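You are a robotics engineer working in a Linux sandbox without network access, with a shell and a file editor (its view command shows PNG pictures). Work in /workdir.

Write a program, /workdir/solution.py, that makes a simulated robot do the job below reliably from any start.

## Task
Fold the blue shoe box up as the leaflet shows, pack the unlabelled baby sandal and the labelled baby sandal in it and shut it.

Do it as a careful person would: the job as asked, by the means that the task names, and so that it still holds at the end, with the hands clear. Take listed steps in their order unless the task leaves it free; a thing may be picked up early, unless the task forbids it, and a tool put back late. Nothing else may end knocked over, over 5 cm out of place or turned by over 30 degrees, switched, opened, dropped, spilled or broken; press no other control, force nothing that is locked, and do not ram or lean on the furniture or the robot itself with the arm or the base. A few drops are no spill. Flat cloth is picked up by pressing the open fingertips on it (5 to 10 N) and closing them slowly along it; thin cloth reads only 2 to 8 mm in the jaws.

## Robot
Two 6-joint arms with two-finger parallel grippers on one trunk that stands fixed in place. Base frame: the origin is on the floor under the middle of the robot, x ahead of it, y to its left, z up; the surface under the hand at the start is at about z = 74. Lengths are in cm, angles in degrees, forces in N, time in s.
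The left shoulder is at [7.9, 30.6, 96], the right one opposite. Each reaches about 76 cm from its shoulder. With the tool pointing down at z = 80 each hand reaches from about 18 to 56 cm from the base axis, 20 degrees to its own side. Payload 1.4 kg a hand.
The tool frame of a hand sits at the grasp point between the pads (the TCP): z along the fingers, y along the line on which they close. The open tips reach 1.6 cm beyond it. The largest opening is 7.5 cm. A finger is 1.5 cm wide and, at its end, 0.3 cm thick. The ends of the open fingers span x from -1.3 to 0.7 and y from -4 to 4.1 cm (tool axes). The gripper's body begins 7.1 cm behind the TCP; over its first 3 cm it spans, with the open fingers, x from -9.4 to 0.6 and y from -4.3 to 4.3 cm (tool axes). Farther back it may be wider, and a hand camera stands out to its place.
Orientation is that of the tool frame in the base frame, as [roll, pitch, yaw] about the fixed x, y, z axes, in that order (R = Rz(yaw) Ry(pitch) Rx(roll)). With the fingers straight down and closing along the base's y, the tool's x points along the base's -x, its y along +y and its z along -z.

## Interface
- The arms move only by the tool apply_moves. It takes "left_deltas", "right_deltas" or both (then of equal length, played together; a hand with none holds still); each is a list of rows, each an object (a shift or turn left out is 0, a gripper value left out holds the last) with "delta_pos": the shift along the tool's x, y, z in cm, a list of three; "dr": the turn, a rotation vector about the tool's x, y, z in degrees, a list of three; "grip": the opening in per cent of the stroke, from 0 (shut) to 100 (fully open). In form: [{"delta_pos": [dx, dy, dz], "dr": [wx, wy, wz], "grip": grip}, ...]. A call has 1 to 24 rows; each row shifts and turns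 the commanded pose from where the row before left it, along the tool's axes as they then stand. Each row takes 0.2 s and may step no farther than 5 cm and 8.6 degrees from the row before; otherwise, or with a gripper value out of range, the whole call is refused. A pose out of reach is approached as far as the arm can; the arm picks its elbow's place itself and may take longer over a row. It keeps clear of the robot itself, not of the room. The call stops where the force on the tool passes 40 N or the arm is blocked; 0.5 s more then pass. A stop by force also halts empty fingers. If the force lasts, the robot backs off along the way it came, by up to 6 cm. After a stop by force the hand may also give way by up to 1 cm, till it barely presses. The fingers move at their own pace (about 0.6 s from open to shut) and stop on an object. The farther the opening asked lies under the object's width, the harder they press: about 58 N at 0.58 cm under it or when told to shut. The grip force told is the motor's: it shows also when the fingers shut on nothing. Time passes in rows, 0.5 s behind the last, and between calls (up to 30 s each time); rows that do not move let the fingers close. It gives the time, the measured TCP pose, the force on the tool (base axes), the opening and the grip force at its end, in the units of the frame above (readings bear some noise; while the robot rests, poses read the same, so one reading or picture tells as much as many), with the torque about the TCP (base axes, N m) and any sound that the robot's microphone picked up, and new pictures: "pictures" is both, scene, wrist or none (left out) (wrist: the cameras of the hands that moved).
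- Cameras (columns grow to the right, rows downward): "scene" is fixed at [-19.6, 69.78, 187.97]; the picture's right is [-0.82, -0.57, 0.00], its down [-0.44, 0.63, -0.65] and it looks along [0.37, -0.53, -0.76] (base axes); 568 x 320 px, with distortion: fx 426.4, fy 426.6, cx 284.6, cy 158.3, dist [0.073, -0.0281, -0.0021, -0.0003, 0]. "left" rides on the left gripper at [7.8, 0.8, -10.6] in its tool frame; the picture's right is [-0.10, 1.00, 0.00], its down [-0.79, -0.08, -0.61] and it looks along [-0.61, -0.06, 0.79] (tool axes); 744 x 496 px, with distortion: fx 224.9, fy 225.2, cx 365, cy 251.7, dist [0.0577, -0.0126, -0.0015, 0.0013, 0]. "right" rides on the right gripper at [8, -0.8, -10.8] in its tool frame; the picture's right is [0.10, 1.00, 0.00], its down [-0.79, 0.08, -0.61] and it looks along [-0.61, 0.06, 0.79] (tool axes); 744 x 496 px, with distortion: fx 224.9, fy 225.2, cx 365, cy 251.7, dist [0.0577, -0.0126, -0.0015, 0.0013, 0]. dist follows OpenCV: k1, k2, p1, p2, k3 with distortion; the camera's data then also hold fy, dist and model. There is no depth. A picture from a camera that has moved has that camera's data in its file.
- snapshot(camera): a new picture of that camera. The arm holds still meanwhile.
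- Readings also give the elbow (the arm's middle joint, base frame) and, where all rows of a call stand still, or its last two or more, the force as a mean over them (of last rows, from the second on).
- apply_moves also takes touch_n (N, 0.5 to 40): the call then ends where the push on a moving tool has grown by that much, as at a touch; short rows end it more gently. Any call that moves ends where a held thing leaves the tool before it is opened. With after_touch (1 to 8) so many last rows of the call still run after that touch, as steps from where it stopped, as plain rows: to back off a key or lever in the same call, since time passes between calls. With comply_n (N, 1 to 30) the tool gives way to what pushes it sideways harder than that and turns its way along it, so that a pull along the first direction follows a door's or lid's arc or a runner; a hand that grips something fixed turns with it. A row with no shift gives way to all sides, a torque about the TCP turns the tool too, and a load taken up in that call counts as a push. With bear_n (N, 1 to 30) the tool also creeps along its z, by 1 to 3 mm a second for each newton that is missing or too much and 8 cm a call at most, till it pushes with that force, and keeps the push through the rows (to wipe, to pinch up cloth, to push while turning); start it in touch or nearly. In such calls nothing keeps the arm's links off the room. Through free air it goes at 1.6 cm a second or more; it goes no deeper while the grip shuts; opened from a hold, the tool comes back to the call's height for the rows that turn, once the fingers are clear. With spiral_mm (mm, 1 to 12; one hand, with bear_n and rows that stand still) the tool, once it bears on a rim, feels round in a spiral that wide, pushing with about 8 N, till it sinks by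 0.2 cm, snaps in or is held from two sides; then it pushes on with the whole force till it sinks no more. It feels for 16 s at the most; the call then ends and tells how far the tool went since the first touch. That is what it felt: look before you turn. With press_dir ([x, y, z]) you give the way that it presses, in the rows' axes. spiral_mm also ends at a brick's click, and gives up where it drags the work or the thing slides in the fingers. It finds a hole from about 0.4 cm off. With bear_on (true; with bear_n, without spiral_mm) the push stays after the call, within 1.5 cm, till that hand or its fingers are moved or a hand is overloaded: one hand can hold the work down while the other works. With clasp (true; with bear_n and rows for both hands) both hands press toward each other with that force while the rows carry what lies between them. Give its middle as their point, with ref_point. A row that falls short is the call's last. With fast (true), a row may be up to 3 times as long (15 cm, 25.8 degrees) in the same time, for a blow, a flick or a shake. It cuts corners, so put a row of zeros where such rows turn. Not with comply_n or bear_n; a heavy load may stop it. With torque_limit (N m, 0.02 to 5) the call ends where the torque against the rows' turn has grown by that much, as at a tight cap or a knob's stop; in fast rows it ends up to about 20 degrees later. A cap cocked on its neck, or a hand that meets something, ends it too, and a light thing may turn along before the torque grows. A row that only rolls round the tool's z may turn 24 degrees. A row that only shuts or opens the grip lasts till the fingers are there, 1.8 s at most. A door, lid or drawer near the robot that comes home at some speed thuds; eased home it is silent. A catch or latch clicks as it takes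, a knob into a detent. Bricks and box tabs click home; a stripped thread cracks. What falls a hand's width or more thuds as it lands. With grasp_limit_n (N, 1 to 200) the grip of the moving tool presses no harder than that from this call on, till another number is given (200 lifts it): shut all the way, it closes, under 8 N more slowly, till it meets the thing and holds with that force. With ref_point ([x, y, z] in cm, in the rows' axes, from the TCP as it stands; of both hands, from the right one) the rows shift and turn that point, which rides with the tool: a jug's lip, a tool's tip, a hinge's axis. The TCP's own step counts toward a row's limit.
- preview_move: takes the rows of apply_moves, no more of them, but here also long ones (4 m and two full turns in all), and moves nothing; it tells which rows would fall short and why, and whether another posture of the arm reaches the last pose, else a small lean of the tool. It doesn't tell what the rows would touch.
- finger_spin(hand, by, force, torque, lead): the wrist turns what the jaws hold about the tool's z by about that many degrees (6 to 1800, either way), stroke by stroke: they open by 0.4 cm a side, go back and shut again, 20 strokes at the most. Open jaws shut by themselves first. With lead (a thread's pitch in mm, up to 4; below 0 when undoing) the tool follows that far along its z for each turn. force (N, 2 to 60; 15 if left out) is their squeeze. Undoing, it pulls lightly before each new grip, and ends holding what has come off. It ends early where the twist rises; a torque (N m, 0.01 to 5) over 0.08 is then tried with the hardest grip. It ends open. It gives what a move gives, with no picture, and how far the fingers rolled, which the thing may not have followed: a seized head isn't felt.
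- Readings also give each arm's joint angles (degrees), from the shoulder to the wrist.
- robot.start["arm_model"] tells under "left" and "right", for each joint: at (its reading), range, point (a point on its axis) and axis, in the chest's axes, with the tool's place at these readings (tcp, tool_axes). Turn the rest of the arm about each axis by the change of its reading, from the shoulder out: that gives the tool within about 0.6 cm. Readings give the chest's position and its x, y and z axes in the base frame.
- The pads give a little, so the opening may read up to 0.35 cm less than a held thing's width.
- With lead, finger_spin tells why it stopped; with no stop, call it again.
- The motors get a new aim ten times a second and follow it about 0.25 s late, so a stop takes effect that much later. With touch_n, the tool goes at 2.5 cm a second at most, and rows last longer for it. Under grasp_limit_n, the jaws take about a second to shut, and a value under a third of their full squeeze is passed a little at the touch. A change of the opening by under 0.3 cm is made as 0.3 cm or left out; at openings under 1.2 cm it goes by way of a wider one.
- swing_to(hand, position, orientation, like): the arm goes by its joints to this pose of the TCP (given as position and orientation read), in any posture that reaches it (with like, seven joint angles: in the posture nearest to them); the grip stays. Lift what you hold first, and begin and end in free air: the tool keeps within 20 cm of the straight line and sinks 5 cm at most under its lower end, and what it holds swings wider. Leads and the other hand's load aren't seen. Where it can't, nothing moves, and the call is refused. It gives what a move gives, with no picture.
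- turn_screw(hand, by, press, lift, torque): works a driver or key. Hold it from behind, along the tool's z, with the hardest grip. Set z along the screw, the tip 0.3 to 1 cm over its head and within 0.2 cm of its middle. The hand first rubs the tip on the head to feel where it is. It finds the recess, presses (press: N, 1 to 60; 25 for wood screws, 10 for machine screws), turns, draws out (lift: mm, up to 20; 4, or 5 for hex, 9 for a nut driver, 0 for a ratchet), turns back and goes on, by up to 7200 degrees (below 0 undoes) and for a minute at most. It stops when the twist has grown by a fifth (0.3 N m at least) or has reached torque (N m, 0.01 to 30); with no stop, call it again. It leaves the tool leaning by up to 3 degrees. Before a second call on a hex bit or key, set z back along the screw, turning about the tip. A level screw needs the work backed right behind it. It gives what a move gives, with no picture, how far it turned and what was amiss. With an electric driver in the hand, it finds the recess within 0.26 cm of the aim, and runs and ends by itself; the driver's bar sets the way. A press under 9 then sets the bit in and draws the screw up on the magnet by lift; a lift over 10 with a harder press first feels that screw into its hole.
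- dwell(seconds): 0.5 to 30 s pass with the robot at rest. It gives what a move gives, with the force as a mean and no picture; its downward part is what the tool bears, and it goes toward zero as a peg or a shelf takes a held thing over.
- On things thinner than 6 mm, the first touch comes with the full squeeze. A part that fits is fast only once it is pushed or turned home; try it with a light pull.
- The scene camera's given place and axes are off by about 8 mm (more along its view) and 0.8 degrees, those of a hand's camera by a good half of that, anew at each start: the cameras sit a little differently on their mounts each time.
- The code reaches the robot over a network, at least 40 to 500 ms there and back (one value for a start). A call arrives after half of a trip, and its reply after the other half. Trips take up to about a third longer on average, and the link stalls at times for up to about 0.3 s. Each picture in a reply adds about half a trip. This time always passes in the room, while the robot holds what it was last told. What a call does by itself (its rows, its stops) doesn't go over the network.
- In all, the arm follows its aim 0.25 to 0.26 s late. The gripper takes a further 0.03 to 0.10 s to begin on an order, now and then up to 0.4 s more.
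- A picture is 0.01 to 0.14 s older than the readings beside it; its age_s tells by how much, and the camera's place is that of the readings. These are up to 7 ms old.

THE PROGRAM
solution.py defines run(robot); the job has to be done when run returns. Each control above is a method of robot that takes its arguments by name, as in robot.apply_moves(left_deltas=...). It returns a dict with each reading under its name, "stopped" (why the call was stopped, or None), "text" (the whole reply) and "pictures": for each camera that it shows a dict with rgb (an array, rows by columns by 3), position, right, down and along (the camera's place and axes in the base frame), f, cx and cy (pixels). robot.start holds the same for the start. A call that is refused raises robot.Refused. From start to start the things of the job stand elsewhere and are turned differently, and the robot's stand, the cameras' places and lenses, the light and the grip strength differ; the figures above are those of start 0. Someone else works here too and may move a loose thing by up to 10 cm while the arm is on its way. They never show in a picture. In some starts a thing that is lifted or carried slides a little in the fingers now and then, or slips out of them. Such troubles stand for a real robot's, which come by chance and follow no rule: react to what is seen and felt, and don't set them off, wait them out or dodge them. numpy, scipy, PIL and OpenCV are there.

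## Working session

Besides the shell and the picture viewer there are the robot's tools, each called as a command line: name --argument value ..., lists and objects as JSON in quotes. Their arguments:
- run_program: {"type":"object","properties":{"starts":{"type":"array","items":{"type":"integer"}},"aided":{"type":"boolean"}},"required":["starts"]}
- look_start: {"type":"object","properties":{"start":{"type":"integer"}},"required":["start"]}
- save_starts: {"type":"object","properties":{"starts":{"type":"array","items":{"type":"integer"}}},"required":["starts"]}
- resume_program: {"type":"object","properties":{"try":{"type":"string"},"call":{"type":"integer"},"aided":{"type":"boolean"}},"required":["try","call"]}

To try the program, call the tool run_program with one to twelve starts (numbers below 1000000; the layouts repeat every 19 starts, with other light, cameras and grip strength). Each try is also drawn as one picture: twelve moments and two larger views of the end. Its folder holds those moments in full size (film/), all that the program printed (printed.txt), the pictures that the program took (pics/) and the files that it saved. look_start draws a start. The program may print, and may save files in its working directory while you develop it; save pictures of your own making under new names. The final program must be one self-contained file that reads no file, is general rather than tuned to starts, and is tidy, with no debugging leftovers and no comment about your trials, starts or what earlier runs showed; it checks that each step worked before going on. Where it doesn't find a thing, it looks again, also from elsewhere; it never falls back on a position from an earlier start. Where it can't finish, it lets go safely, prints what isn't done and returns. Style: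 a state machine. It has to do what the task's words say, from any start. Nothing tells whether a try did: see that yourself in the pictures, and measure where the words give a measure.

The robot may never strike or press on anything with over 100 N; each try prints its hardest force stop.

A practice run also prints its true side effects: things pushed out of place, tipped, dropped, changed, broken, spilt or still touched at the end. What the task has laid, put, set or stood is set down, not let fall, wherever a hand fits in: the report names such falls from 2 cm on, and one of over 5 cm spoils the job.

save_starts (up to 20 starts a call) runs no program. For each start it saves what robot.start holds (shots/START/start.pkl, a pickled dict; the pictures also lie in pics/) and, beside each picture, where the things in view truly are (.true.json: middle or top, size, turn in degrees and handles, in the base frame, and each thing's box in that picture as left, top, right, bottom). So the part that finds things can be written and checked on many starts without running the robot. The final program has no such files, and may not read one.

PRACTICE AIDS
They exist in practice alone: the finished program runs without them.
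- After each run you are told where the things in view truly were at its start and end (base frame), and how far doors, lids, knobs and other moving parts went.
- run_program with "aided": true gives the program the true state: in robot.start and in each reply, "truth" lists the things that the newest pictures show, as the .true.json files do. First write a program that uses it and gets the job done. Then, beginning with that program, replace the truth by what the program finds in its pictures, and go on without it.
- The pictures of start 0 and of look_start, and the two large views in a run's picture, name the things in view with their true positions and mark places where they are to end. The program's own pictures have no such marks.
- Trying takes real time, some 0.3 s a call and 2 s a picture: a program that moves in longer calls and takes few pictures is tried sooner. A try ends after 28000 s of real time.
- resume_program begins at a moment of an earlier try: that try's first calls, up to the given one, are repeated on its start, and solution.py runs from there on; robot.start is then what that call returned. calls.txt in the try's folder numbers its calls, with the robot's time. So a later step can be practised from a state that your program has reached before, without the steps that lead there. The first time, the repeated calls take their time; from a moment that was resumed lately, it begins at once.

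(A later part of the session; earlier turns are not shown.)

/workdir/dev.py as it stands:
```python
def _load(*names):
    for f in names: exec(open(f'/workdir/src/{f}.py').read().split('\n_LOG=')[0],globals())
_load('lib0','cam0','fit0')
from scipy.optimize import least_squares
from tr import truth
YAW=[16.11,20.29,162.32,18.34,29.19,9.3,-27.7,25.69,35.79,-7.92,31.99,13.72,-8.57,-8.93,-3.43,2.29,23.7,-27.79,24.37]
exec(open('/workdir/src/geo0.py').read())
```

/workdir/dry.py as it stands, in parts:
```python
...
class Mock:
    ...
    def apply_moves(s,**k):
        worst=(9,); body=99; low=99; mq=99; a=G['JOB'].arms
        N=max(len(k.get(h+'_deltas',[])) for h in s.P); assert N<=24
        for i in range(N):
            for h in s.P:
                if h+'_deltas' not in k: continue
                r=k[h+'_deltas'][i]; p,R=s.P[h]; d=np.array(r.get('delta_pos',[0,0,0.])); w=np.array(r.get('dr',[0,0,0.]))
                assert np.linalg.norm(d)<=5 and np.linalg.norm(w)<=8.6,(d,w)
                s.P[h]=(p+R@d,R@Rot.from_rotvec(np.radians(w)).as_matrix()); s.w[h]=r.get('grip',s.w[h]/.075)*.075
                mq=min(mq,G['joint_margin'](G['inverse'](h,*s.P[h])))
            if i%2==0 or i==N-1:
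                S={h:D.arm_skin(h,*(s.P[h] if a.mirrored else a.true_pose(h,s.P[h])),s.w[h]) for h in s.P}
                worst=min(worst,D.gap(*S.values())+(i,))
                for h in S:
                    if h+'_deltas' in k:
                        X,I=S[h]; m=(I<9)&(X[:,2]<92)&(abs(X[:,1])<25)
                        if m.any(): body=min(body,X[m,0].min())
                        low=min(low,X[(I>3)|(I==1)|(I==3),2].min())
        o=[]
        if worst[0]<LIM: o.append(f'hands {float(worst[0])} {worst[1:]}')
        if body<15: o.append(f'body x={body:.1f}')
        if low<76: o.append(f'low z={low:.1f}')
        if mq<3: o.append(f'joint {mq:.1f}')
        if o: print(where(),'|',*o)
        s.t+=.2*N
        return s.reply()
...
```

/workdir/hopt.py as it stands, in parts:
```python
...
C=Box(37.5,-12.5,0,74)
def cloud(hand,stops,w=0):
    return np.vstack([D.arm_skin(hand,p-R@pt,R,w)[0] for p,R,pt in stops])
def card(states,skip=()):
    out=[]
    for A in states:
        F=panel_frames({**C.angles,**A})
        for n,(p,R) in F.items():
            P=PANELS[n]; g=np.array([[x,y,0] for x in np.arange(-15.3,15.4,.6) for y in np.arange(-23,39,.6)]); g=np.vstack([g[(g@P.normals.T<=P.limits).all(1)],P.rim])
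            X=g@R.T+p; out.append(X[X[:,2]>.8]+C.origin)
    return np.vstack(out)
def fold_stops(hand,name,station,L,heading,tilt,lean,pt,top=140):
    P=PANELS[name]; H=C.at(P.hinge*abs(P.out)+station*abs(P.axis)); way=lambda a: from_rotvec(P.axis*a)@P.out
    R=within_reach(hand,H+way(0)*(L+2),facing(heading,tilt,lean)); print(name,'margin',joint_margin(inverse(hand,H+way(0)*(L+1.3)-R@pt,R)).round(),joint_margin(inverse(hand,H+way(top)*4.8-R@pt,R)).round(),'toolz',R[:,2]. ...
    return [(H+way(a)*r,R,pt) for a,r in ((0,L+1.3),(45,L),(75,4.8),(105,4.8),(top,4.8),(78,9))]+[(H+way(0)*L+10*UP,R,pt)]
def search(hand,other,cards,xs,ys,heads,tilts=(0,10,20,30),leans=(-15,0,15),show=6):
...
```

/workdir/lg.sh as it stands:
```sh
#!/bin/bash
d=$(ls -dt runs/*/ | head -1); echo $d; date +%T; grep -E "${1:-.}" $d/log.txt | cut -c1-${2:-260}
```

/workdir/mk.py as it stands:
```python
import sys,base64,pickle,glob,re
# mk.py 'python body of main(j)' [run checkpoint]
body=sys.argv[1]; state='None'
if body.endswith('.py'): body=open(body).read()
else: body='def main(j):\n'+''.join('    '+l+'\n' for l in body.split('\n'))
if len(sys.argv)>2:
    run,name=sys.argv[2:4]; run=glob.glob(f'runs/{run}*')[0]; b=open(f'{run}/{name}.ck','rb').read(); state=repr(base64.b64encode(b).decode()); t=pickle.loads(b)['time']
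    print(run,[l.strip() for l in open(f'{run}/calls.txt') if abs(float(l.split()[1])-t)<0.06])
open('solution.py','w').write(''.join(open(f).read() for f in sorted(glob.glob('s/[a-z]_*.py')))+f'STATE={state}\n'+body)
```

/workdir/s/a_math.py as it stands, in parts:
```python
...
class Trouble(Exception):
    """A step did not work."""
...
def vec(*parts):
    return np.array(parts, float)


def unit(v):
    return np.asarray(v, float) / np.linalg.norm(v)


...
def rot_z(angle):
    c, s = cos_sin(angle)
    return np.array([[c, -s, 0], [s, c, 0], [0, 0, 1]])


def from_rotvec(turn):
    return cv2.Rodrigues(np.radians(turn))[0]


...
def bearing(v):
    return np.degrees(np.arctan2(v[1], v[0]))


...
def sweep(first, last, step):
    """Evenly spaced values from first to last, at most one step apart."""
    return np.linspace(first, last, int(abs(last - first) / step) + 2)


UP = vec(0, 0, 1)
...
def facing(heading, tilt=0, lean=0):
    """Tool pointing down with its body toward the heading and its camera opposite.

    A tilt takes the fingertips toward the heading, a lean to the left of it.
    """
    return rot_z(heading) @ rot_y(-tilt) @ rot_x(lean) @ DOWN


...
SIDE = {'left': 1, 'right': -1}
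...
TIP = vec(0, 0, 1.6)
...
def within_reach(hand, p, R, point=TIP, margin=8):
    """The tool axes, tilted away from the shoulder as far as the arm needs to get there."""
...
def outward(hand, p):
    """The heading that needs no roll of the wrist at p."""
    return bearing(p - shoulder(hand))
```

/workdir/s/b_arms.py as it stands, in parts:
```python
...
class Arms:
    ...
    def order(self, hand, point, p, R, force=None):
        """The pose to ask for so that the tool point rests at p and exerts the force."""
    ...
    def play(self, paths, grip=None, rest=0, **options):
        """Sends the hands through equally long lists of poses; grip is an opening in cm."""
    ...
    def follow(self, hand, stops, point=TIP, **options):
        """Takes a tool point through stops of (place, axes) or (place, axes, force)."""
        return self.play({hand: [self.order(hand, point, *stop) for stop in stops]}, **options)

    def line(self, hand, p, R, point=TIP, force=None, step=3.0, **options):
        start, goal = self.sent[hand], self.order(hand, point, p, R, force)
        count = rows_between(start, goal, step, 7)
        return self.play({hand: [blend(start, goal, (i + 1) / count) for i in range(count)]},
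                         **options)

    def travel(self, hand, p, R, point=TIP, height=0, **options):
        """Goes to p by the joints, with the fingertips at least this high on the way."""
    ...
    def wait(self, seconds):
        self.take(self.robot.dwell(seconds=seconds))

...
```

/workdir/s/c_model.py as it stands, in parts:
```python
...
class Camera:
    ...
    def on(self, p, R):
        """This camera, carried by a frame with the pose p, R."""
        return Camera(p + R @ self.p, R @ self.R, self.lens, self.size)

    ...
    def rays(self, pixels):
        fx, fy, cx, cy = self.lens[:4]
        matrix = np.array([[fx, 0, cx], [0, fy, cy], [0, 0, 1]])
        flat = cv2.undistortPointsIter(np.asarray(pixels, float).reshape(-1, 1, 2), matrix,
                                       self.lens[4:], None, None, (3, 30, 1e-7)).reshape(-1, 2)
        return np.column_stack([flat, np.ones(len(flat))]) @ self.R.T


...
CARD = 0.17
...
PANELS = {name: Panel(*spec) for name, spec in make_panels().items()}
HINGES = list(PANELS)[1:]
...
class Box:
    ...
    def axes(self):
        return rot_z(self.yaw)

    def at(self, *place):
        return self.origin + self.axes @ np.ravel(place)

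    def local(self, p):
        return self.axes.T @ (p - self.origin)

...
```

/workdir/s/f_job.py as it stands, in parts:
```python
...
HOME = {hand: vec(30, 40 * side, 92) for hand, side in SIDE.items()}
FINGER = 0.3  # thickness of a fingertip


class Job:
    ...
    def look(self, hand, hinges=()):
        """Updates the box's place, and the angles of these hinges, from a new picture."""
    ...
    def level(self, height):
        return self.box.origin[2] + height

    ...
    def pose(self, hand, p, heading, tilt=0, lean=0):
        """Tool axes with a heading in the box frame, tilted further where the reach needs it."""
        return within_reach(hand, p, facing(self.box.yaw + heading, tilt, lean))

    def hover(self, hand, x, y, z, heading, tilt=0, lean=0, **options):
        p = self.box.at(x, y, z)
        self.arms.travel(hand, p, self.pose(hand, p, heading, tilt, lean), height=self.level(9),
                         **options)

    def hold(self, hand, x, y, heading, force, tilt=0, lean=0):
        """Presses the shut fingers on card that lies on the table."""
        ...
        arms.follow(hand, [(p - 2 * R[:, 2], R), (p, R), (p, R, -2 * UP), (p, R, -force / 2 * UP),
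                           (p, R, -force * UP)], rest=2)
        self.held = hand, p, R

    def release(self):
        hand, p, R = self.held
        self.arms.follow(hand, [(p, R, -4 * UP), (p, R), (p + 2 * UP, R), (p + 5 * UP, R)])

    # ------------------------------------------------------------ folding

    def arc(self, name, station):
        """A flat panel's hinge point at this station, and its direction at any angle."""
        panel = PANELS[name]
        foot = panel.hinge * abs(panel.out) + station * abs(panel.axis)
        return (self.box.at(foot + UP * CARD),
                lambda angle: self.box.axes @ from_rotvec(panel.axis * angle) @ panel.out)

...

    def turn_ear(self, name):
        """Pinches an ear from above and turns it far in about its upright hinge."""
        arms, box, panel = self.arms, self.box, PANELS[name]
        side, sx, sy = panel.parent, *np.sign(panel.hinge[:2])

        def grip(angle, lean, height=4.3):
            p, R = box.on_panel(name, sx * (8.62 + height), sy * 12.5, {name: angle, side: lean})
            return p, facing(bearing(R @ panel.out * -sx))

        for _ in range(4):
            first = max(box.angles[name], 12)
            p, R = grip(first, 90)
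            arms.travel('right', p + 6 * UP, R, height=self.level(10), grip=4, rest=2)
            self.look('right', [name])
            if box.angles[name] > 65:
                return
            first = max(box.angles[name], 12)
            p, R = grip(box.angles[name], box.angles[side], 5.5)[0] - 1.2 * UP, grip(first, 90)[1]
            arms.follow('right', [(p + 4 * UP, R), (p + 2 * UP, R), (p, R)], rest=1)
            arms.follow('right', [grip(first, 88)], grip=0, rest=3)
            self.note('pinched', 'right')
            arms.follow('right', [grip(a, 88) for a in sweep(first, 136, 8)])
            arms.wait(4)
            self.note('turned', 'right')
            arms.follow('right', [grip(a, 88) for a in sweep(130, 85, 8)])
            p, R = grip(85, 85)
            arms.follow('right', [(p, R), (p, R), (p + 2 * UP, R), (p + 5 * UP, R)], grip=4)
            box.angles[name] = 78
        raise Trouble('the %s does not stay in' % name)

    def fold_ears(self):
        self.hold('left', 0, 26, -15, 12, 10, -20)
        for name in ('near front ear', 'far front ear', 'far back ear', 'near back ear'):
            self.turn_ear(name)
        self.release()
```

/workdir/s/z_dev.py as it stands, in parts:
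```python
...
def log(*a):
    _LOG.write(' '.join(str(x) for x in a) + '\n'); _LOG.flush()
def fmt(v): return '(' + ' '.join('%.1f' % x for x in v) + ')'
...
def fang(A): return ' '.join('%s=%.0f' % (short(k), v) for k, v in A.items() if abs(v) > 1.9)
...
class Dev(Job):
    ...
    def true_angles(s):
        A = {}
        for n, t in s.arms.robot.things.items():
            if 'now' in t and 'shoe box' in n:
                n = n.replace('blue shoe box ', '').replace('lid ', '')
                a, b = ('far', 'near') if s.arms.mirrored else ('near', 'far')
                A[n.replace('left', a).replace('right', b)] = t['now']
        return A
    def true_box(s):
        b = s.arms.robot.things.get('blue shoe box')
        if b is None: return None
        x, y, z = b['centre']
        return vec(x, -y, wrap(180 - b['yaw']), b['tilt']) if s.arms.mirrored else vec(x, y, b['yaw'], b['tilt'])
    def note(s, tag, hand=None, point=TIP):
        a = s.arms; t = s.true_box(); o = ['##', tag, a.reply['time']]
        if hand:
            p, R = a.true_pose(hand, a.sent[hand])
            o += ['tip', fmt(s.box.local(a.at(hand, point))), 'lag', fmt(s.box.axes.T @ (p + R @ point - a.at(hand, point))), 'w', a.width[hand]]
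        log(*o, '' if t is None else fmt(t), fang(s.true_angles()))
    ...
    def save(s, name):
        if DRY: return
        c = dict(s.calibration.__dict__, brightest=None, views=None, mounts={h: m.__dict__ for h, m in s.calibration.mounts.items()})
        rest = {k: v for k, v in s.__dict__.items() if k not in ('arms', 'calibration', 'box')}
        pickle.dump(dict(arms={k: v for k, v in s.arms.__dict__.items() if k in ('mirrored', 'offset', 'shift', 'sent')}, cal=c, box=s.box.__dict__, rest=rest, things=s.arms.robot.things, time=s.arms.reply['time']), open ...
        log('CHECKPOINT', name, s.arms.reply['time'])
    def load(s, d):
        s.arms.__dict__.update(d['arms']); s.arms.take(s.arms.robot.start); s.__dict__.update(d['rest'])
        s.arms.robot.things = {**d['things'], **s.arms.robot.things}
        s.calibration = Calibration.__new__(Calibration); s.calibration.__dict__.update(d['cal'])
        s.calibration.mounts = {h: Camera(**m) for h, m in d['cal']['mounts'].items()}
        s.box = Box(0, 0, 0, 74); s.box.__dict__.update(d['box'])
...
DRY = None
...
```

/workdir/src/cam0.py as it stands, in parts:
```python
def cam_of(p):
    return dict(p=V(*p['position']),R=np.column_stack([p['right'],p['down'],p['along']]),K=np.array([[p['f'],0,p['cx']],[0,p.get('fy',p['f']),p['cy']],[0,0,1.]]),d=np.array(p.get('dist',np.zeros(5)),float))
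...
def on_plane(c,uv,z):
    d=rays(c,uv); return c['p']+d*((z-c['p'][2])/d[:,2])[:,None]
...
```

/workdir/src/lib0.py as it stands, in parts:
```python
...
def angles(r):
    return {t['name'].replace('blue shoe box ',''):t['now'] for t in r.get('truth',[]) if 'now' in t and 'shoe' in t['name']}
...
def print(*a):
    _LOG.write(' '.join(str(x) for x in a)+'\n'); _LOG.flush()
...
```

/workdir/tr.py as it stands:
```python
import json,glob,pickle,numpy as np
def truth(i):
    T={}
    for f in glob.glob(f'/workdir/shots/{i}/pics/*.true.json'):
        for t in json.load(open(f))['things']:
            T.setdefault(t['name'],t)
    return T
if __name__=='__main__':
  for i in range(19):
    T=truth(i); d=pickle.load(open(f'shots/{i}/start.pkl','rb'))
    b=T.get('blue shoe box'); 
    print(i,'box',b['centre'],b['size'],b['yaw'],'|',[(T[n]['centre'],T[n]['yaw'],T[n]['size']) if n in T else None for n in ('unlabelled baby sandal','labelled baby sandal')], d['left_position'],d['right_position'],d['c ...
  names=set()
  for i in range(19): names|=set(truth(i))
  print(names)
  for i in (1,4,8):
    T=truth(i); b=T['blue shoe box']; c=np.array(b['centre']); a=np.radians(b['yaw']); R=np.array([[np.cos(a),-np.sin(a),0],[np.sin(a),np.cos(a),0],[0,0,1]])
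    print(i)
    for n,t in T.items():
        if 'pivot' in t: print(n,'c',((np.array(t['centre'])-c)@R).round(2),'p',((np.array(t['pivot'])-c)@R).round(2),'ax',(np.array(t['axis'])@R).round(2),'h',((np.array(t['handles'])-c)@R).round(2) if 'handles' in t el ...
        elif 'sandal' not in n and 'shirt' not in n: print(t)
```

```bash
cd /workdir && python3 - <<'E'
from tr import truth
for i in (0,9,13,15,16,17,1,4,3):
    t=truth(i).get('leaflet'); print(i,t and {k:v for k,v in t.items() if k not in('name','box')})
E
cat > h2.py <<'E'
from hopt import *
import hopt
C.origin[0]=38
sw=lambda n,base={}:[{**base,n:a} for a in (30,60,90,110,135)]
for w in (7.5,):
    o=cloud('right',fold_stops('right','near side',-6.5,6.7,90,0,-6,vec(0,w/2,1.6)),w)
    search('left',o,card(sw('near side')),(-2,0,2,4),(4,6,7),(-70,-50,-30,-10),leans=(-25,-15,0),show=4)
    for head,lean,pt in ((90,6,vec(0,-w/2,1.6)),(-90,-6,vec(0,w/2,1.6))):
        o=cloud('right',fold_stops('right','far side',-6.5,6.7,head,0,lean,pt),w)
        search('left',o,card(sw('far side',{'near side':80})),(-4,-2,0),(4,6,7),(-70,-50,-30,-10),leans=(-25,-15,0),show=4)
    S={'near side':90,'far side':90,**{n:80 for n in HINGES if 'ear' in n.split()},'front wall':90,'wall top':90,'inner wall':90}
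    o=cloud('left',fold_stops('left','near wing',28,6,-90,0,6,vec(0,-w/2,1.6)),w)
    search('right',o,card(sw('near wing',S)),(0,2,4,6),(17.5,19.5),(-10,10,30,50,70),leans=(0,15,25),show=4)
    S['near wing']=80
    for head,lean,pt in ((90,6,vec(0,-w/2,1.6)),(-90,-6,vec(0,w/2,1.6))):
        o=cloud('left',fold_stops('left','far wing',28,6,head,0,lean,pt),w)
        search('right',o,card(sw('far wing',S)),(-4,-2,0),(17.5,19.5),(-10,10,30,50,70,90),leans=(0,15,25),show=4)
    S['far wing']=80
    o=cloud('left',fold_stops('left','flap',0,5.9,0,0,-6,vec(0,w/2,1.6)),w)
    search('right',o,card(sw('flap',S)),(-2,0,2),(17.5,19.5),(-10,10,30,50,70,90),leans=(0,15,25),show=4)
E
python3 h2.py
```

```text
0 None
9 None
13 None
15 None
16 None
17 None
1 None
4 None
3 None
near side margin 29.0 55.0 toolz [ 0.1  -0.   -0.99]
   x,y,head,tilt,lean (4, 7, -10, 0, -25) hand 3.7 card 3.9 margin 29
   x,y,head,tilt,lean (2, 7, -10, 0, -25) hand 3.4 card 3.5 margin 35
   x,y,head,tilt,lean (0, 7, -10, 0, -25) hand 3.1 card 3.4 margin 40
   x,y,head,tilt,lean (4, 7, -30, 10, -25) hand 3.0 card 3.8 margin 29
far side margin 32.0 46.0 toolz [-0.04  0.02 -1.  ]
   x,y,head,tilt,lean (-4, 7, -10, 20, -25) hand 2.7 card 2.8 margin 62
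   x,y,head,tilt,lean (-2, 7, -10, 30, -25) hand 3.1 card 2.0 margin 57
   x,y,head,tilt,lean (-4, 7, -10, 30, -25) hand 3.1 card 1.4 margin 53
   x,y,head,tilt,lean (-4, 6, -10, 20, -25) hand 1.7 card 2.6 margin 64
far side margin 20.0 17.0 toolz [-0.1  -0.   -0.99]
   x,y,head,tilt,lean (-4, 7, -10, 20, -25) hand 1.6 card 2.8 margin 62
   x,y,head,tilt,lean (-4, 6, -10, 20, -25) hand 1.2 card 2.6 margin 64
   x,y,head,tilt,lean (-4, 7, -50, 30, -25) hand 1.2 card 2.5 margin 59
   x,y,head,tilt,lean (-4, 7, -30, 20, -25) hand 1.3 card 2.2 margin 64
near wing margin 37.0 57.0 toolz [ 0.1   0.   -0.99]
   x,y,head,tilt,lean (6, 17.5, 50, 20, 25) hand 1.5 card 2.1 margin 21
   x,y,head,tilt,lean (6, 19.5, 10, 0, 25) hand 0.9 card 2.3 margin 8
   x,y,head,tilt,lean (0, 17.5, 10, 0, 0) hand 0.1 card 4.5 margin 9
   x,y,head,tilt,lean (0, 17.5, -10, 0, 0) hand 0.0 card 3.5 margin 13
far wing margin 16.0 12.0 toolz [-0.1   0.   -0.99]
   x,y,head,tilt,lean (-4, 17.5, 90, 0, 0) hand 0.1 card 2.7 margin 18
   x,y,head,tilt,lean (-4, 19.5, -10, 0, 0) hand 0.1 card 2.7 margin 18
   x,y,head,tilt,lean (-2, 17.5, 90, 0, 0) hand 0.1 card 3.8 margin 15
   x,y,head,tilt,lean (-4, 19.5, 50, 0, 0) hand 0.1 card 2.6 margin 10
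far wing margin 32.0 45.0 toolz [-0.04 -0.02 -1.  ]
   x,y,head,tilt,lean (-4, 19.5, 70, 0, 0) hand 0.1 card 3.2 margin 10
   x,y,head,tilt,lean (-4, 19.5, -10, 0, 0) hand 0.1 card 2.7 margin 18
   x,y,head,tilt,lean (-4, 17.5, 70, 0, 0) hand 0.0 card 3.4 margin 16
   x,y,head,tilt,lean (-4, 17.5, -10, 0, 0) hand 0.0 card 3.1 margin 21
flap margin 55.0 48.0 toolz [ 0.   -0.1  -0.99]
   x,y,head,tilt,lean (-2, 17.5, -10, 0, 0) hand 0.1 card 3.2 margin 18
   x,y,head,tilt,lean (-2, 17.5, 90, 0, 0) hand 0.1 card 3.6 margin 15
   x,y,head,tilt,lean (-2, 19.5, -10, 0, 0) hand 0.1 card 2.7 margin 13
   x,y,head,tilt,lean (-2, 17.5, 10, 0, 0) hand 0.1 card 2.9 margin 14
```

```bash
cd /workdir && python3 - <<'E'
import cv2,pickle,numpy as np
o=[]
for i in (15,0,9,17):
    d=pickle.load(open(f'shots/{i}/start.pkl','rb')); im=d['pictures']['scene']['rgb'][30:230,100:320,::-1]
    im=cv2.resize(im,None,fx=3,fy=3,interpolation=cv2.INTER_CUBIC); o.append(im)
cv2.imwrite('v/a.png',np.vstack([np.hstack(o[:2]),np.hstack(o[2:])]))
E
```

```text
(no output)
```

View /workdir/v/a.png

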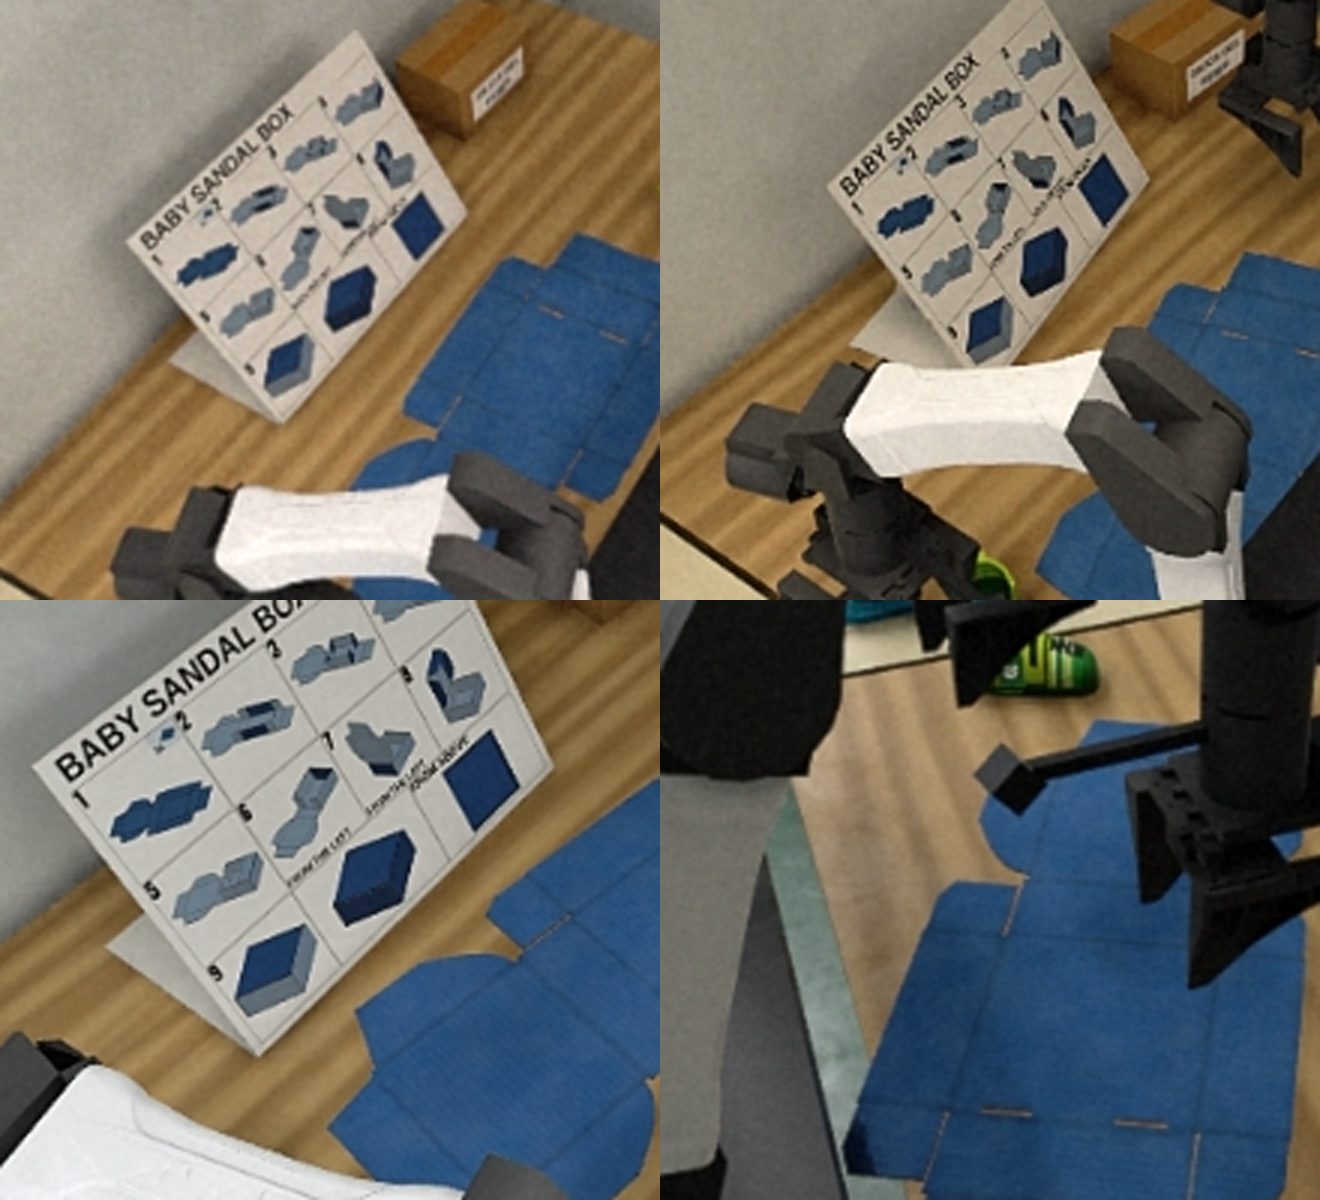

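```bash
cd /workdir && python3 - <<'E'
from dev import *
for i,off,pts in ((15,(0,0),[(278,421),(468,213),(125,243),(357,30)]),(9,(0,600),[(258,1056),(554,767),(33,765),None])):
    c=cam_of(pickle.load(open(f'shots/{i}/start.pkl','rb'))['pictures']['scene'])
    uv=lambda p:((V(*p)-off)+.5)/3-.5+V(100,30)
    a,b=on_plane(c,[uv(pts[0]),uv(pts[1])],74); t=unit(b-a); print(i,a,b)
    for foot,p in ((a,pts[2]),(b,pts[3])):
        if p: d=rays(c,[uv(p)])[0]; X=c['p']+d*((foot-c['p'])@t)/(d@t); print(X,np.degrees(np.arctan2(X[0]-foot[0],X[2]-74)))
E
```

```text
15 [61.93 13.74 74.  ] [ 60.64 -28.19  74.  ]
[77.64 13.26 98.31] 32.87966220228346
[ 76.05 -28.67  99.27] 31.37885070927785
9 [57.49 16.1  74.  ] [ 59.15 -25.7   74.  ]
[ 72.14  16.68 100.22] 29.189011232537222
```

```bash
cd /workdir && python3 - <<'E'
s=open('s/f_job.py').read()
i=s.index("    # ------------------------------------------------------------ folding")
j=s.index("    def turn_ear(self")
s=s[:i]+'''    def slide(self, goal):
        """Drags the flat blank to a place with the fingertips of both hands."""
        arms, box = self.arms, self.box
        spots = {'left': vec(-3, 22, CARD), 'right': vec(-3, -12, CARD)}
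        start = np.r_[box.origin[:2], box.yaw]

        def stop(hand, part, force=None):
            x, y, yaw = start + (goal - start) * part
            p = vec(x, y, box.origin[2]) + rot_z(yaw) @ spots[hand]
            return p, within_reach(hand, p, facing(outward(hand, p) / 2, 10), margin=14), force

        for hand in SIDE:
            p, R, _ = stop(hand, 0)
            arms.travel(hand, p + 3 * UP, R, height=self.level(9), grip=0)
        ways = {hand: stop(hand, 1)[0] - stop(hand, 0)[0] for hand in SIDE}
        pulls = {hand: 3 * way / max(np.linalg.norm(way), 1) for hand, way in ways.items()}
        parts = sweep(0, 1, 1.2 / max(*map(np.linalg.norm, ways.values()), 1))
        plan = [(0, 0, 0), (0, 3, 0), (0, 5, 0), (0, 5, 0)] + [(part, 5, 1) for part in parts]
        arms.play({hand: [arms.order(hand, TIP, *stop(hand, part, pull * pulls[hand] - press * UP))
                          for part, press, pull in plan] for hand in SIDE}, rest=2)
        for hand in SIDE:
            self.note('slid', hand)
        lifts = {hand: (arms.at(hand), arms.axes(hand)) for hand in SIDE}
        arms.play({hand: [arms.order(hand, TIP, p, R, -3 * UP)]
                   + [arms.order(hand, TIP, p + z * UP, R) for z in (0, 1.5, 4, 8, 11)]
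                   for hand, (p, R) in lifts.items()}, rest=2)
        near, far = lifts['right'][0], lifts['left'][0]
        box.yaw = bearing(far - near) - 90
        box.origin[:2] = (near - box.axes @ spots['right'])[:2]

    def place_blank(self):
        for _ in range(6):
            self.look('right')
            miss = np.r_[self.box.origin[:2], self.box.yaw] - WORK_PLACE
            if np.all(abs(miss) < (0.7, 1.2, 2)):
                return
            self.slide(WORK_PLACE)
        raise Trouble('the blank does not slide to where it can be folded')

    # ------------------------------------------------------------ folding

    def arc(self, fold):
        """A flat panel's hinge point at the fold's station, and its direction at any angle."""
        panel = PANELS[fold.panel]
        foot = panel.hinge * abs(panel.out) + fold.station * abs(panel.axis)
        return (self.box.at(foot + UP * CARD),
                lambda angle: self.box.axes @ from_rotvec(panel.axis * angle) @ panel.out)

    def pry(self, fold, R):
        """Carries a panel's edge up on a fingertip by friction; tells whether it stayed on."""
        arms, angle = self.arms, self.box.angles[fold.panel]
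        hand, length, point = fold.hand, fold.length, fold.point(fold.opening)
        hinge, way = self.arc(fold)
        out, force = way(0), 8 if angle < 6 else 5
        under = UP * np.clip(length * way(angle)[2], 0, 1.2)
        edge = hinge + way(angle) * length - under
        bear = -2 * UP if angle < 10 else 0 * UP
        arms.travel(hand, edge + 1.1 * out + 3 * UP, R, point, self.level(9), grip=fold.opening)
        arms.follow(hand, [(edge + 1.1 * out + 1.5 * UP, R), (edge + 1.1 * out, R),
                           (edge + 1.1 * out, R, 1.3 * bear)], point, rest=1)
        arms.line(hand, edge, R, point, force=0.8 * bear - force * out, step=1.2, rest=2)
        self.note('pushed', hand, point)
        top = max(42, angle + 10)
        arms.follow(hand, [(hinge + way(a) * length - under, R,
                            -way(0.6 * max(a - 12, 0)) * force * (1 - a / 160))
                           for a in (angle + 2, angle + 5, *sweep(angle + 10, top, 6))], point)
        self.note('pried', hand, point)
        return np.linalg.norm(arms.at(hand, point) + under - hinge) > length - 1.2, top

    def crease(self, fold, R, first):
        """Folds a panel that leans on the fingertip far over, so that it stays upright."""
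        arms, opening = self.arms, min(fold.opening, 3)
        hinge, way = self.arc(fold)
        stops, point = [], fold.point(opening)
        for a in sweep(first + 6, 140, 8):
            done = min((a - first) / 30, 1)
            stops.append((hinge + way(a) * (fold.length + (4.6 - fold.length) * done), R,
                          way(a + 90) * 2.5 * done - way(a / 2) * 4 * (1 - done)))
        arms.follow(fold.hand, stops, point, grip=opening)
        arms.wait(4)
        self.note('creased', fold.hand, point)
        arms.follow(fold.hand, [(hinge + way(a) * r, R) for a, r in
                                ((125, 4.6), (110, 4.6), (95, 5.3), (85, 7), (82, 9))], point)

    def stand_up(self, fold):
        """Folds a panel that lies on the table till it stays upright."""
        arms, box, hand = self.arms, self.box, fold.hand
        for _ in range(10):
            hinge, way = self.arc(fold)
            R = self.pose(hand, hinge + way(0) * (fold.length + 1), *fold.stance)
            arms.travel(hand, hinge + way(0) * (fold.length - 2) + 11 * UP, R, rest=2)
            self.look(hand, [fold.panel])
            if box.angles[fold.panel] > 68:
                return
            caught, angle = self.pry(fold, R)
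            if caught:
                self.crease(fold, R, angle)
            else:
                arms.line(hand, arms.at(hand) + 5 * UP, R)
        raise Trouble('the %s does not stay up' % fold.panel)

    def fold_sides(self):
        self.hold('left', 4, 7, -15, 16, 3, -22)
        self.stand_up(Fold('near side', 'right', -6.5, 6.7, (90, 0, -6), 7.5))
        self.release()
        self.hover('right', 5, -18, 11, 0, grip=0)
        self.hold('left', -3, 6, -15, 16, 20, -15)
        self.stand_up(Fold('far side', 'right', -6.5, 6.7, (-90, 0, -8), 0))
        self.release()

'''+s[j:]
s=s.replace('''FINGER = 0.3  # thickness of a fingertip
''','''WORK_PLACE = vec(38.2, -12.5, 0)
FINGER = 0.3  # thickness of a fingertip


class Fold(NamedTuple):
    """How a panel is raised: open jaws push it with a pad, shut jaws with their outside."""
    panel: str
    hand: str
    station: float  # along the hinge
    length: float  # from the hinge to the edge
    stance: tuple  # heading, tilt and lean of the tool; it leans with its tips toward the hinge
    opening: float

    def point(self, opening):
        return TIP + np.sign(self.stance[2]) * vec(0, -opening / 2 if opening else FINGER, 0)
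''')
open('s/f_job.py','w').write(s)
s=open('s/a_math.py').read()
s=s.replace("import cv2\n","from typing import NamedTuple\n\nimport cv2\n")
open('s/a_math.py','w').write(s)
s=open('dry.py').read()
s=s.replace("m=(I<9)&(X[:,2]<92)&(abs(X[:,1])<25)","m=(I<9)&(X[:,2]<84.5)").replace("if body<15:","if body<18.2:")
open('dry.py','w').write(s)
E
cat > m1.py <<'E'
def main(j):
    j.place_blank(); j.save("placed")
    j.fold_sides(); j.save("sides")
    j.fold_ears(); j.save("ears")
E
python3 mk.py m1.py 022 survey && python3 dry.py 15 2
```

```text
runs/022_start15 ['20 43.2 s apply_moves']
stand_up:836 < fold_sides:853 | joint 2.8
pry:803 < stand_up:840 < fold_sides:853 | joint 1.1
crease:824 < stand_up:842 < fold_sides:853 | hands 1.1 ('phi', 'cam', 12)
crease:827 < stand_up:842 < fold_sides:853 | hands 1.5 ('phi', 'cam', 0)
stand_up:836 < fold_sides:853 | joint 2.8
dry ok 65 calls 150 s
```

```bash
cd /workdir && python3 - <<'E'
s=open('s/f_job.py').read()
s=s.replace('''            arms.travel(hand, hinge + way(0) * (fold.length - 2) + 11 * UP, R, rest=2)
''','''            above = hinge + way(0) * (fold.length - 2) + 11 * UP
            arms.travel(hand, above, within_reach(hand, above, R), rest=2)
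''')
open('s/f_job.py','w').write(s)
E
cat > h2.py <<'E'
from hopt import *
C.origin[0]=38.2
sw=lambda n,base={}:[{**base,n:a} for a in (30,60,90,110,135)]
o=cloud('right',fold_stops('right','far side',-6.5,6.7,-90,0,-8,vec(0,-.3,1.6)))
search('left',o,card(sw('far side',{'near side':80})),(-5,-3,0),(5,7),(-70,-50,-30,-10),leans=(-25,-15,0),show=4)
S={'near side':90,'far side':90,**{n:80 for n in HINGES if 'ear' in n.split()},'front wall':90,'wall top':90,'inner wall':90}
o=cloud('left',fold_stops('left','near wing',28.5,6,-90,0,6,vec(0,-1.5,1.6)),3)
search('right',o,card(sw('near wing',S)),(2,4,6),(17.5,19.5),(-10,10,30,50,70),leans=(0,15,25),show=4)
S['near wing']=80
for head,tilt,lean,pt in ((90,0,8,vec(0,.3,1.6)),(-90,0,-8,vec(0,-.3,1.6)),(0,9,0,vec(.5,0,1.6))):
    o=cloud('left',fold_stops('left','far wing',28.5,6,head,tilt,lean,pt))
    search('right',o,card(sw('far wing',S)),(-4,-2,0),(17.5,19.5),(-10,10,30,50,70,90),leans=(0,15,25),show=3)
E
python3 h2.py
```

```text
far side margin 14.0 19.0 toolz [-0.11  0.01 -0.99]
   x,y,head,tilt,lean (-3, 7, -10, 30, -25) hand 3.4 card 2.1 margin 55
   x,y,head,tilt,lean (-5, 7, -10, 20, -25) hand 3.4 card 1.9 margin 61
   x,y,head,tilt,lean (-3, 7, -10, 30, -15) hand 3.3 card 1.8 margin 61
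   x,y,head,tilt,lean (-5, 7, -10, 20, 0) hand 3.5 card 1.3 margin 46
near wing margin 32.0 55.0 toolz [ 0.1   0.   -0.99]
   x,y,head,tilt,lean (6, 17.5, 50, 20, 15) hand 3.3 card 2.1 margin 29
   x,y,head,tilt,lean (6, 17.5, 50, 20, 25) hand 5.0 card 2.1 margin 19
   x,y,head,tilt,lean (6, 17.5, 30, 10, 15) hand 2.9 card 2.0 margin 14
   x,y,head,tilt,lean (4, 19.5, 10, 0, 25) hand 3.0 card 2.0 margin 22
far wing margin 17.0 15.0 toolz [-0.11 -0.01 -0.99]
   x,y,head,tilt,lean (-4, 17.5, -10, 30, 15) hand 3.3 card 2.0 margin 61
   x,y,head,tilt,lean (-4, 17.5, 10, 30, 0) hand 3.5 card 1.6 margin 59
   x,y,head,tilt,lean (-4, 19.5, -10, 30, 25) hand 3.6 card 1.6 margin 56
far wing margin 15.0 40.0 toolz [-0.04 -0.03 -1.  ]
   x,y,head,tilt,lean (-4, 19.5, 90, 0, 0) hand 1.1 card 2.7 margin 13
   x,y,head,tilt,lean (-4, 17.5, 90, 0, 0) hand 0.5 card 2.7 margin 18
   x,y,head,tilt,lean (-4, 19.5, 70, 0, 0) hand 0.1 card 3.2 margin 10
far wing margin 27.0 52.0 toolz [ 0.16  0.   -0.99]
   x,y,head,tilt,lean (-4, 19.5, -10, 10, 15) hand 3.5 card 3.2 margin 51
   x,y,head,tilt,lean (-4, 17.5, 90, 30, 0) hand 3.6 card 3.1 margin 60
   x,y,head,tilt,lean (-2, 19.5, -10, 10, 15) hand 3.2 card 3.2 margin 49
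```

```bash
cd /workdir && python3 - <<'E'
s=open('s/f_job.py').read()
s=s.replace("self.hold('left', -3, 6, -15, 16, 20, -15)","self.hold('left', -3.5, 7, -10, 16, 24, -22)")
s=s.replace('''    def point(self, opening):
        return TIP''','''    def point(self, opening):
        if not self.stance[2]:
            return TIP + vec(0.5, 0, 0)
        return TIP''')
open('s/f_job.py','w').write(s)
E
python3 mk.py m1.py 022 survey && python3 dry.py 15 2
```

```text
runs/022_start15 ['20 43.2 s apply_moves']
stand_up:839 < fold_sides:856 | joint 2.8
pry:805 < stand_up:843 < fold_sides:856 | joint 1.1
stand_up:839 < fold_sides:856 | joint 2.8
dry ok 65 calls 151 s
```

resume_program --try "022_start15" --call 20 --aided true

```text
start 15: the program ran to its end; ended at 179 s after 78 calls; force stops 0; side effects: bx box is still touched; picture: runs/024_start15/film.png
truly, at the start (base frame, cm): blue shoe box middle [36.0, -11.9, 74.1], turned 2.0 degrees; unlabelled baby sandal middle [31.0, 37.4, 76.6], turned -78.0 degrees; blue shoe box inside top [36.0, -11.7, 74.2], turned 2.0 degrees; labelled baby sandal middle [30.4, -47.1, 76.6], turned 114.0 degrees; folded child t-shirt middle [35.1, 60.8, 79.1], turned -90.0 degrees; blue shoe box lid flap middle [34.5, 23.9, 74.1], turned to 0.0 degrees (shut 90.0, open 0.0); folded child t-shirt middle [35.3, 61.5, 77.1], turned -89.0 degrees; folded child t-shirt middle [34.1, 60.9, 75.0], turned -91.0 degrees; tape dispenser middle [-7.0, -73.0, 99.6], turned -160.0 degrees; blue shoe box lid middle [35.0, 12.5, 74.1], turned to -0.0 degrees (shut 90.0, open 0.0); blue shoe box left lid wing middle [24.1, 12.4, 74.1], turned to -0.0 degrees (shut 90.0, open 0.0); blue shoe box inner wall middle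 [36.8, -31.4, 74.1], turned to -0.0 degrees (shut 90.0, open 0.0); blue shoe box left front ear middle [24.5, -24.1, 74.1], turned to -0.0 degrees (shut 90.0, open 0.0); blue shoe box wall top middle [36.6, -27.9, 74.1], turned to -0.0 degrees (shut 90.0, open 0.0); blue shoe box right lid wing middle [45.8, 13.3, 74.1], turned to 0.0 degrees (shut 90.0, open 0.0); blue shoe box front wall middle [36.5, -24.3, 74.1], turned to -0.0 degrees (shut 90.0, open 0.0)
truly, at the end (base frame, cm): blue shoe box middle [40.2, -13.5, 74.1], turned 13.0 degrees; unlabelled baby sandal middle [31.0, 37.4, 76.6], turned -78.0 degrees; blue shoe box inside top [40.2, -13.4, 74.2], turned 13.0 degrees; labelled baby sandal middle [30.4, -47.1, 76.6], turned 114.0 degrees; blue shoe box back wall middle [37.3, -1.4, 74.1], turned to 0.1 degrees (shut 90.0, open 0.0); blue shoe box right back ear middle [49.1, 0.7, 74.1], turned to 0.1 degrees (shut 90.0, open 0.0); blue shoe box right side middle [51.8, -10.7, 74.1], turned to 0.2 degrees (shut 90.0, open 0.0); blue shoe box left side middle [28.6, -16.3, 74.1], turned to 0.0 degrees (shut 90.0, open 0.0); blue shoe box front wall middle [43.1, -25.6, 74.1], turned to 0.0 degrees (shut 90.0, open 0.0); blue shoe box left front ear middle [31.3, -27.7, 74.2], turned to 0.9 degrees (shut 90.0, open 0.0); blue shoe box lid middle [34.5, 10.2, 74.1], turned to -0.1 degrees (shut 90.0, open 0.0); blue shoe box wall top middle [43.9, -29.1, 74.1], turned to 0.1 degrees (shut 90.0, open 0.0); blue shoe box left back ear middle [25.9, -4.9, 74.1], turned to 0.1 degrees (shut 90.0, open 0.0); blue shoe box right lid wing middle [45.0, 13.1, 74.1], turned to 0.1 degrees (shut 90.0, open 0.0); blue shoe box inner wall middle [44.7, -32.5,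 74.1], turned to -0.0 degrees (shut 90.0, open 0.0); blue shoe box right front ear middle [54.5, -22.1, 74.1], turned to 0.1 degrees (shut 90.0, open 0.0)
truly, parts that move: blue shoe box lid flap turns from 90 (shut) to 0 (open) degrees: 0 at the start, 0 to 0.1 on the way, 0.1 at the end; blue shoe box lid turns from 90 (shut) to 0 (open) degrees: -0 at the start, -0.1 to -0 on the way, -0.1 at the end; blue shoe box left lid wing turns from 90 (shut) to 0 (open) degrees: -0 at the start, -0 to 0.2 on the way, 0.2 at the end; blue shoe box inner wall turns from 90 (shut) to 0 (open) degrees: -0 at the start, -0 to -0 on the way, -0 at the end; blue shoe box left front ear turns from 90 (shut) to 0 (open) degrees: -0 at the start, -0 to 1 on the way, 0.9 at the end; blue shoe box wall top turns from 90 (shut) to 0 (open) degrees: -0 at the start, -0 to 0.2 on the way, 0.1 at the end; blue shoe box right lid wing turns from 90 (shut) to 0 (open) degrees: 0 at the start, 0 to 0.1 on the way, 0.1 at the end; blue shoe box front wall turns from 90 (shut) to 0 (open) degrees: -0 at the start, -0 to 0.1 on the way, 0 at the end
```

```bash
cd /workdir && ./lg.sh . 170 | head -60
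```

```text
runs/024_start15/
00:33:33
look 1 r 43.2 (182, 0.6) off (-0.1 -0.9 -0.2) box (36.2 -11.7 2.4) err (0.2 0.2 0.4)  | dA 
## slid 51.6 tip (0.6 21.1 0.2) lag (1.0 -0.3 -0.3) w 0.0 (37.9 -12.4 1.0 0.0) 
## slid 51.6 tip (-1.2 -12.8 0.4) lag (1.4 -0.4 -0.4) w 0.0 (37.9 -12.4 1.0 0.0) 
look 2 r 54.0 (195, 0.72) off (-0.3 -0.3 -1.2) box (38.2 -12.6 1.5) err (0.3 -0.2 0.5)  | dA 
CHECKPOINT placed 54.0
look 3 r 62.4 (139, 0.55) off (0.6 -1.2 -1.2) box (38.0 -12.5 1.9) err (0.1 -0.1 0.9)  | dA 
## pushed 68.6 tip (-9.4 -4.2 1.0) lag (0.3 -0.0 0.1) w 7.44 (38.2 -12.6 3.0 0.0) 
## pried 71.2 tip (-9.5 -5.0 4.9) lag (0.2 -0.1 0.2) w 7.44 (38.2 -12.6 3.0 0.0) 
look 4 r 73.9 (153, 0.45) off (0.2 -1.2 -1.9) box (38.5 -12.7 3.4) err (0.3 -0.1 0.4)  | dA 
## pushed 80.1 tip (-9.0 -4.2 1.2) lag (0.2 -0.1 0.0) w 7.44 (38.6 -12.8 5.0 0.0) 
## pried 82.7 tip (-9.4 -5.2 4.8) lag (0.2 0.1 0.3) w 7.44 (38.6 -12.8 5.0 0.0) 
look 5 r 85.6 (146, 0.44) off (0.2 -1.3 -1.8) box (38.9 -13.0 5.5) err (0.3 -0.2 0.5)  | dA 
## pushed 91.7 tip (-8.6 -4.3 1.2) lag (0.2 -0.2 0.1) w 7.44 (39.0 -13.0 7.0 0.0) 
## pried 94.3 tip (-9.3 -5.3 5.0) lag (0.3 -0.0 0.3) w 7.44 (39.0 -13.0 7.0 0.0) 
look 6 r 97.3 (142, 0.44) off (0.3 -1.5 -1.8) box (39.3 -13.1 7.6) err (0.3 -0.1 0.6)  | dA 
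## pushed 103.5 tip (-8.4 -4.6 1.3) lag (0.2 -0.0 0.1) w 7.44 (39.1 -13.1 8.0 0.0) 
## pried 106.1 tip (-9.1 -5.4 4.9) lag (0.2 0.0 0.3) w 7.44 (39.1 -13.1 8.0 0.0) 
look 7 r 109.1 (144, 0.44) off (0.3 -1.6 -1.7) box (39.5 -13.2 8.5) err (0.4 -0.1 0.5)  | dA 
## pushed 115.2 tip (-8.3 -4.6 1.4) lag (0.2 -0.1 0.1) w 7.44 (39.4 -13.2 9.0 0.0) 
## pried 117.8 tip (-8.9 -5.4 5.1) lag (0.1 0.0 0.2) w 7.44 (39.4 -13.2 9.0 0.0) 
look 8 r 120.8 (146, 0.44) off (0.3 -1.6 -1.7) box (39.7 -13.3 9.5) err (0.3 -0.1 0.5)  | dA 
## pushed 127.2 tip (-8.2 -4.8 1.5) lag (0.2 -0.0 0.0) w 7.44 (39.4 -13.2 9.0 0.0) 
## pried 129.8 tip (-8.9 -5.5 5.1) lag (0.1 -0.0 0.2) w 7.44 (39.4 -13.2 9.0 0.0) 
look 9 r 132.7 (143, 0.47) off (0.4 -1.7 -1.7) box (39.7 -13.3 9.5) err (0.3 -0.1 0.5)  | dA 
## pushed 139.1 tip (-8.2 -4.7 1.4) lag (0.2 -0.2 0.1) w 7.44 (39.9 -13.4 12.0 0.0) 
## pried 141.7 tip (-9.0 -5.4 5.2) lag (0.2 -0.1 0.2) w 7.44 (39.9 -13.4 12.0 0.0) 
look 10 r 144.6 (148, 0.45) off (0.3 -1.7 -1.7) box (40.2 -13.4 12.1) err (0.3 -0.0 0.1)  | dA 
## pushed 151.0 tip (-7.9 -5.0 1.6) lag (0.1 -0.2 -0.0) w 7.44 (39.9 -13.4 12.0 0.0) 
## pried 153.6 tip (-8.6 -5.5 5.1) lag (0.0 -0.2 0.3) w 7.44 (39.9 -13.4 12.0 0.0) 
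look 11 r 156.5 (145, 0.47) off (0.4 -1.8 -1.6) box (40.2 -13.4 12.6) err (0.3 -0.0 0.6)  | dA 
## pushed 162.8 tip (-7.8 -5.0 1.6) lag (0.1 -0.2 0.1) w 7.44 (40.2 -13.5 13.0 0.0) 
## pried 165.4 tip (-8.8 -5.6 5.0) lag (0.2 -0.1 0.4) w 7.44 (40.2 -13.5 13.0 0.0) 
look 12 r 168.4 (148, 0.46) off (0.4 -1.8 -1.6) box (40.5 -13.5 13.8) err (0.3 -0.0 0.8)  | dA 
## pushed 174.7 tip (-8.0 -5.2 1.5) lag (0.3 -0.2 0.2) w 7.44 (40.2 -13.5 13.0 0.0) 
## pried 177.3 tip (-8.5 -5.7 5.2) lag (-0.1 -0.0 0.2) w 7.44 (40.2 -13.5 13.0 0.0) 
!! EXC Traceback (most recent call last):
  File "solution.py", line 983, in run
    try: main(j)
         ~~~~^^^
  File "solution.py", line 990, in main
    j.fold_sides(); j.save("sides")
    ~~~~~~~~~~~~^^
  File "solution.py", line 852, in fold_sides
    self.stand_up(Fold('near side', 'right', -6.5, 6.7, (90, 0, -6), 7.5))
    ~~~~~~~~~~~~~^^^^^^^^^^^^^^^^^^^^^^^^^^^^^^^^^^^^^^^^^^^^^^^^^^^^^^^^^
  File "solution.py", line 848, in stand_up
    raise Trouble('the %s does not stay up' % fold.panel)
<run_path>.Trouble: the near side does not stay up
```

```bash
cd /workdir && cat > m2.py <<'E'
def main(j):
    a=j.arms; box=j.box
    j.hold('left',4,5,-70,16,22,-12)
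    for lean,down,rep in ((-6,3,2),(-6,6,2),(-11,3,2),(-11,6,2),(-2,6,2)):
      for _ in range(rep):
        f=Fold('near side','right',0,6.7,(90,0,lean),7.5); pt=f.point(7.5)
        hinge,way=j.arc(f); out=way(0); R=j.pose('right',hinge,*f.stance)
        a.travel('right',hinge+out*6+8*UP,R,pt,rest=2,grip=7.5); j.look('right'); hinge,way=j.arc(f); edge=hinge+out*6.7; o=[]
        rec=lambda: o.append(fmt(box.local(a.at('right',pt))[[0,2]]))
        a.follow('right',[(edge+.9*out+3*UP,R),(edge+.9*out+1*UP,R),(edge+.9*out,R),(edge+.9*out,R,-6*UP)],pt,rest=2); rec()
        if not DRY: z=a.at('right',pt)[2]-edge[2]; edge=edge+z*UP; hinge=hinge+z*UP
        a.follow('right',[(edge+.9*out,R,-down*UP),(edge+.4*out,R,-down*UP-1.5*out),(edge,R,-down*UP-3*out),(edge,R,-down*UP-4*out)],pt,rest=2); rec()
        a.follow('right',[(edge,R,-down*UP-6*out),(edge,R,-down*UP-8*out)],pt,rest=2); rec()
        a.follow('right',[(edge,R,-down/2*UP-8*out)]+[(hinge+way(x)*6.7,R,-8*out) for x in (0,3,7,11)],pt,rest=2); rec()
        log('##',lean,down,*o,fang(j.true_angles()),fmt(j.true_box()))
        a.follow('right',[(hinge+way(8)*6.7,R,-3*out),(hinge+way(8)*7,R),(hinge+way(8)*7.5+2*UP,R)],pt)
E
python3 mk.py m2.py 024 placed && python3 dry.py 15 2 | sort | uniq -c
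```

```text
runs/024_start15 ['25 54.0 s apply_moves']
      8  | body x=17.8
      4  | body x=18.0
      1 dry ok 63 calls 105 s
```

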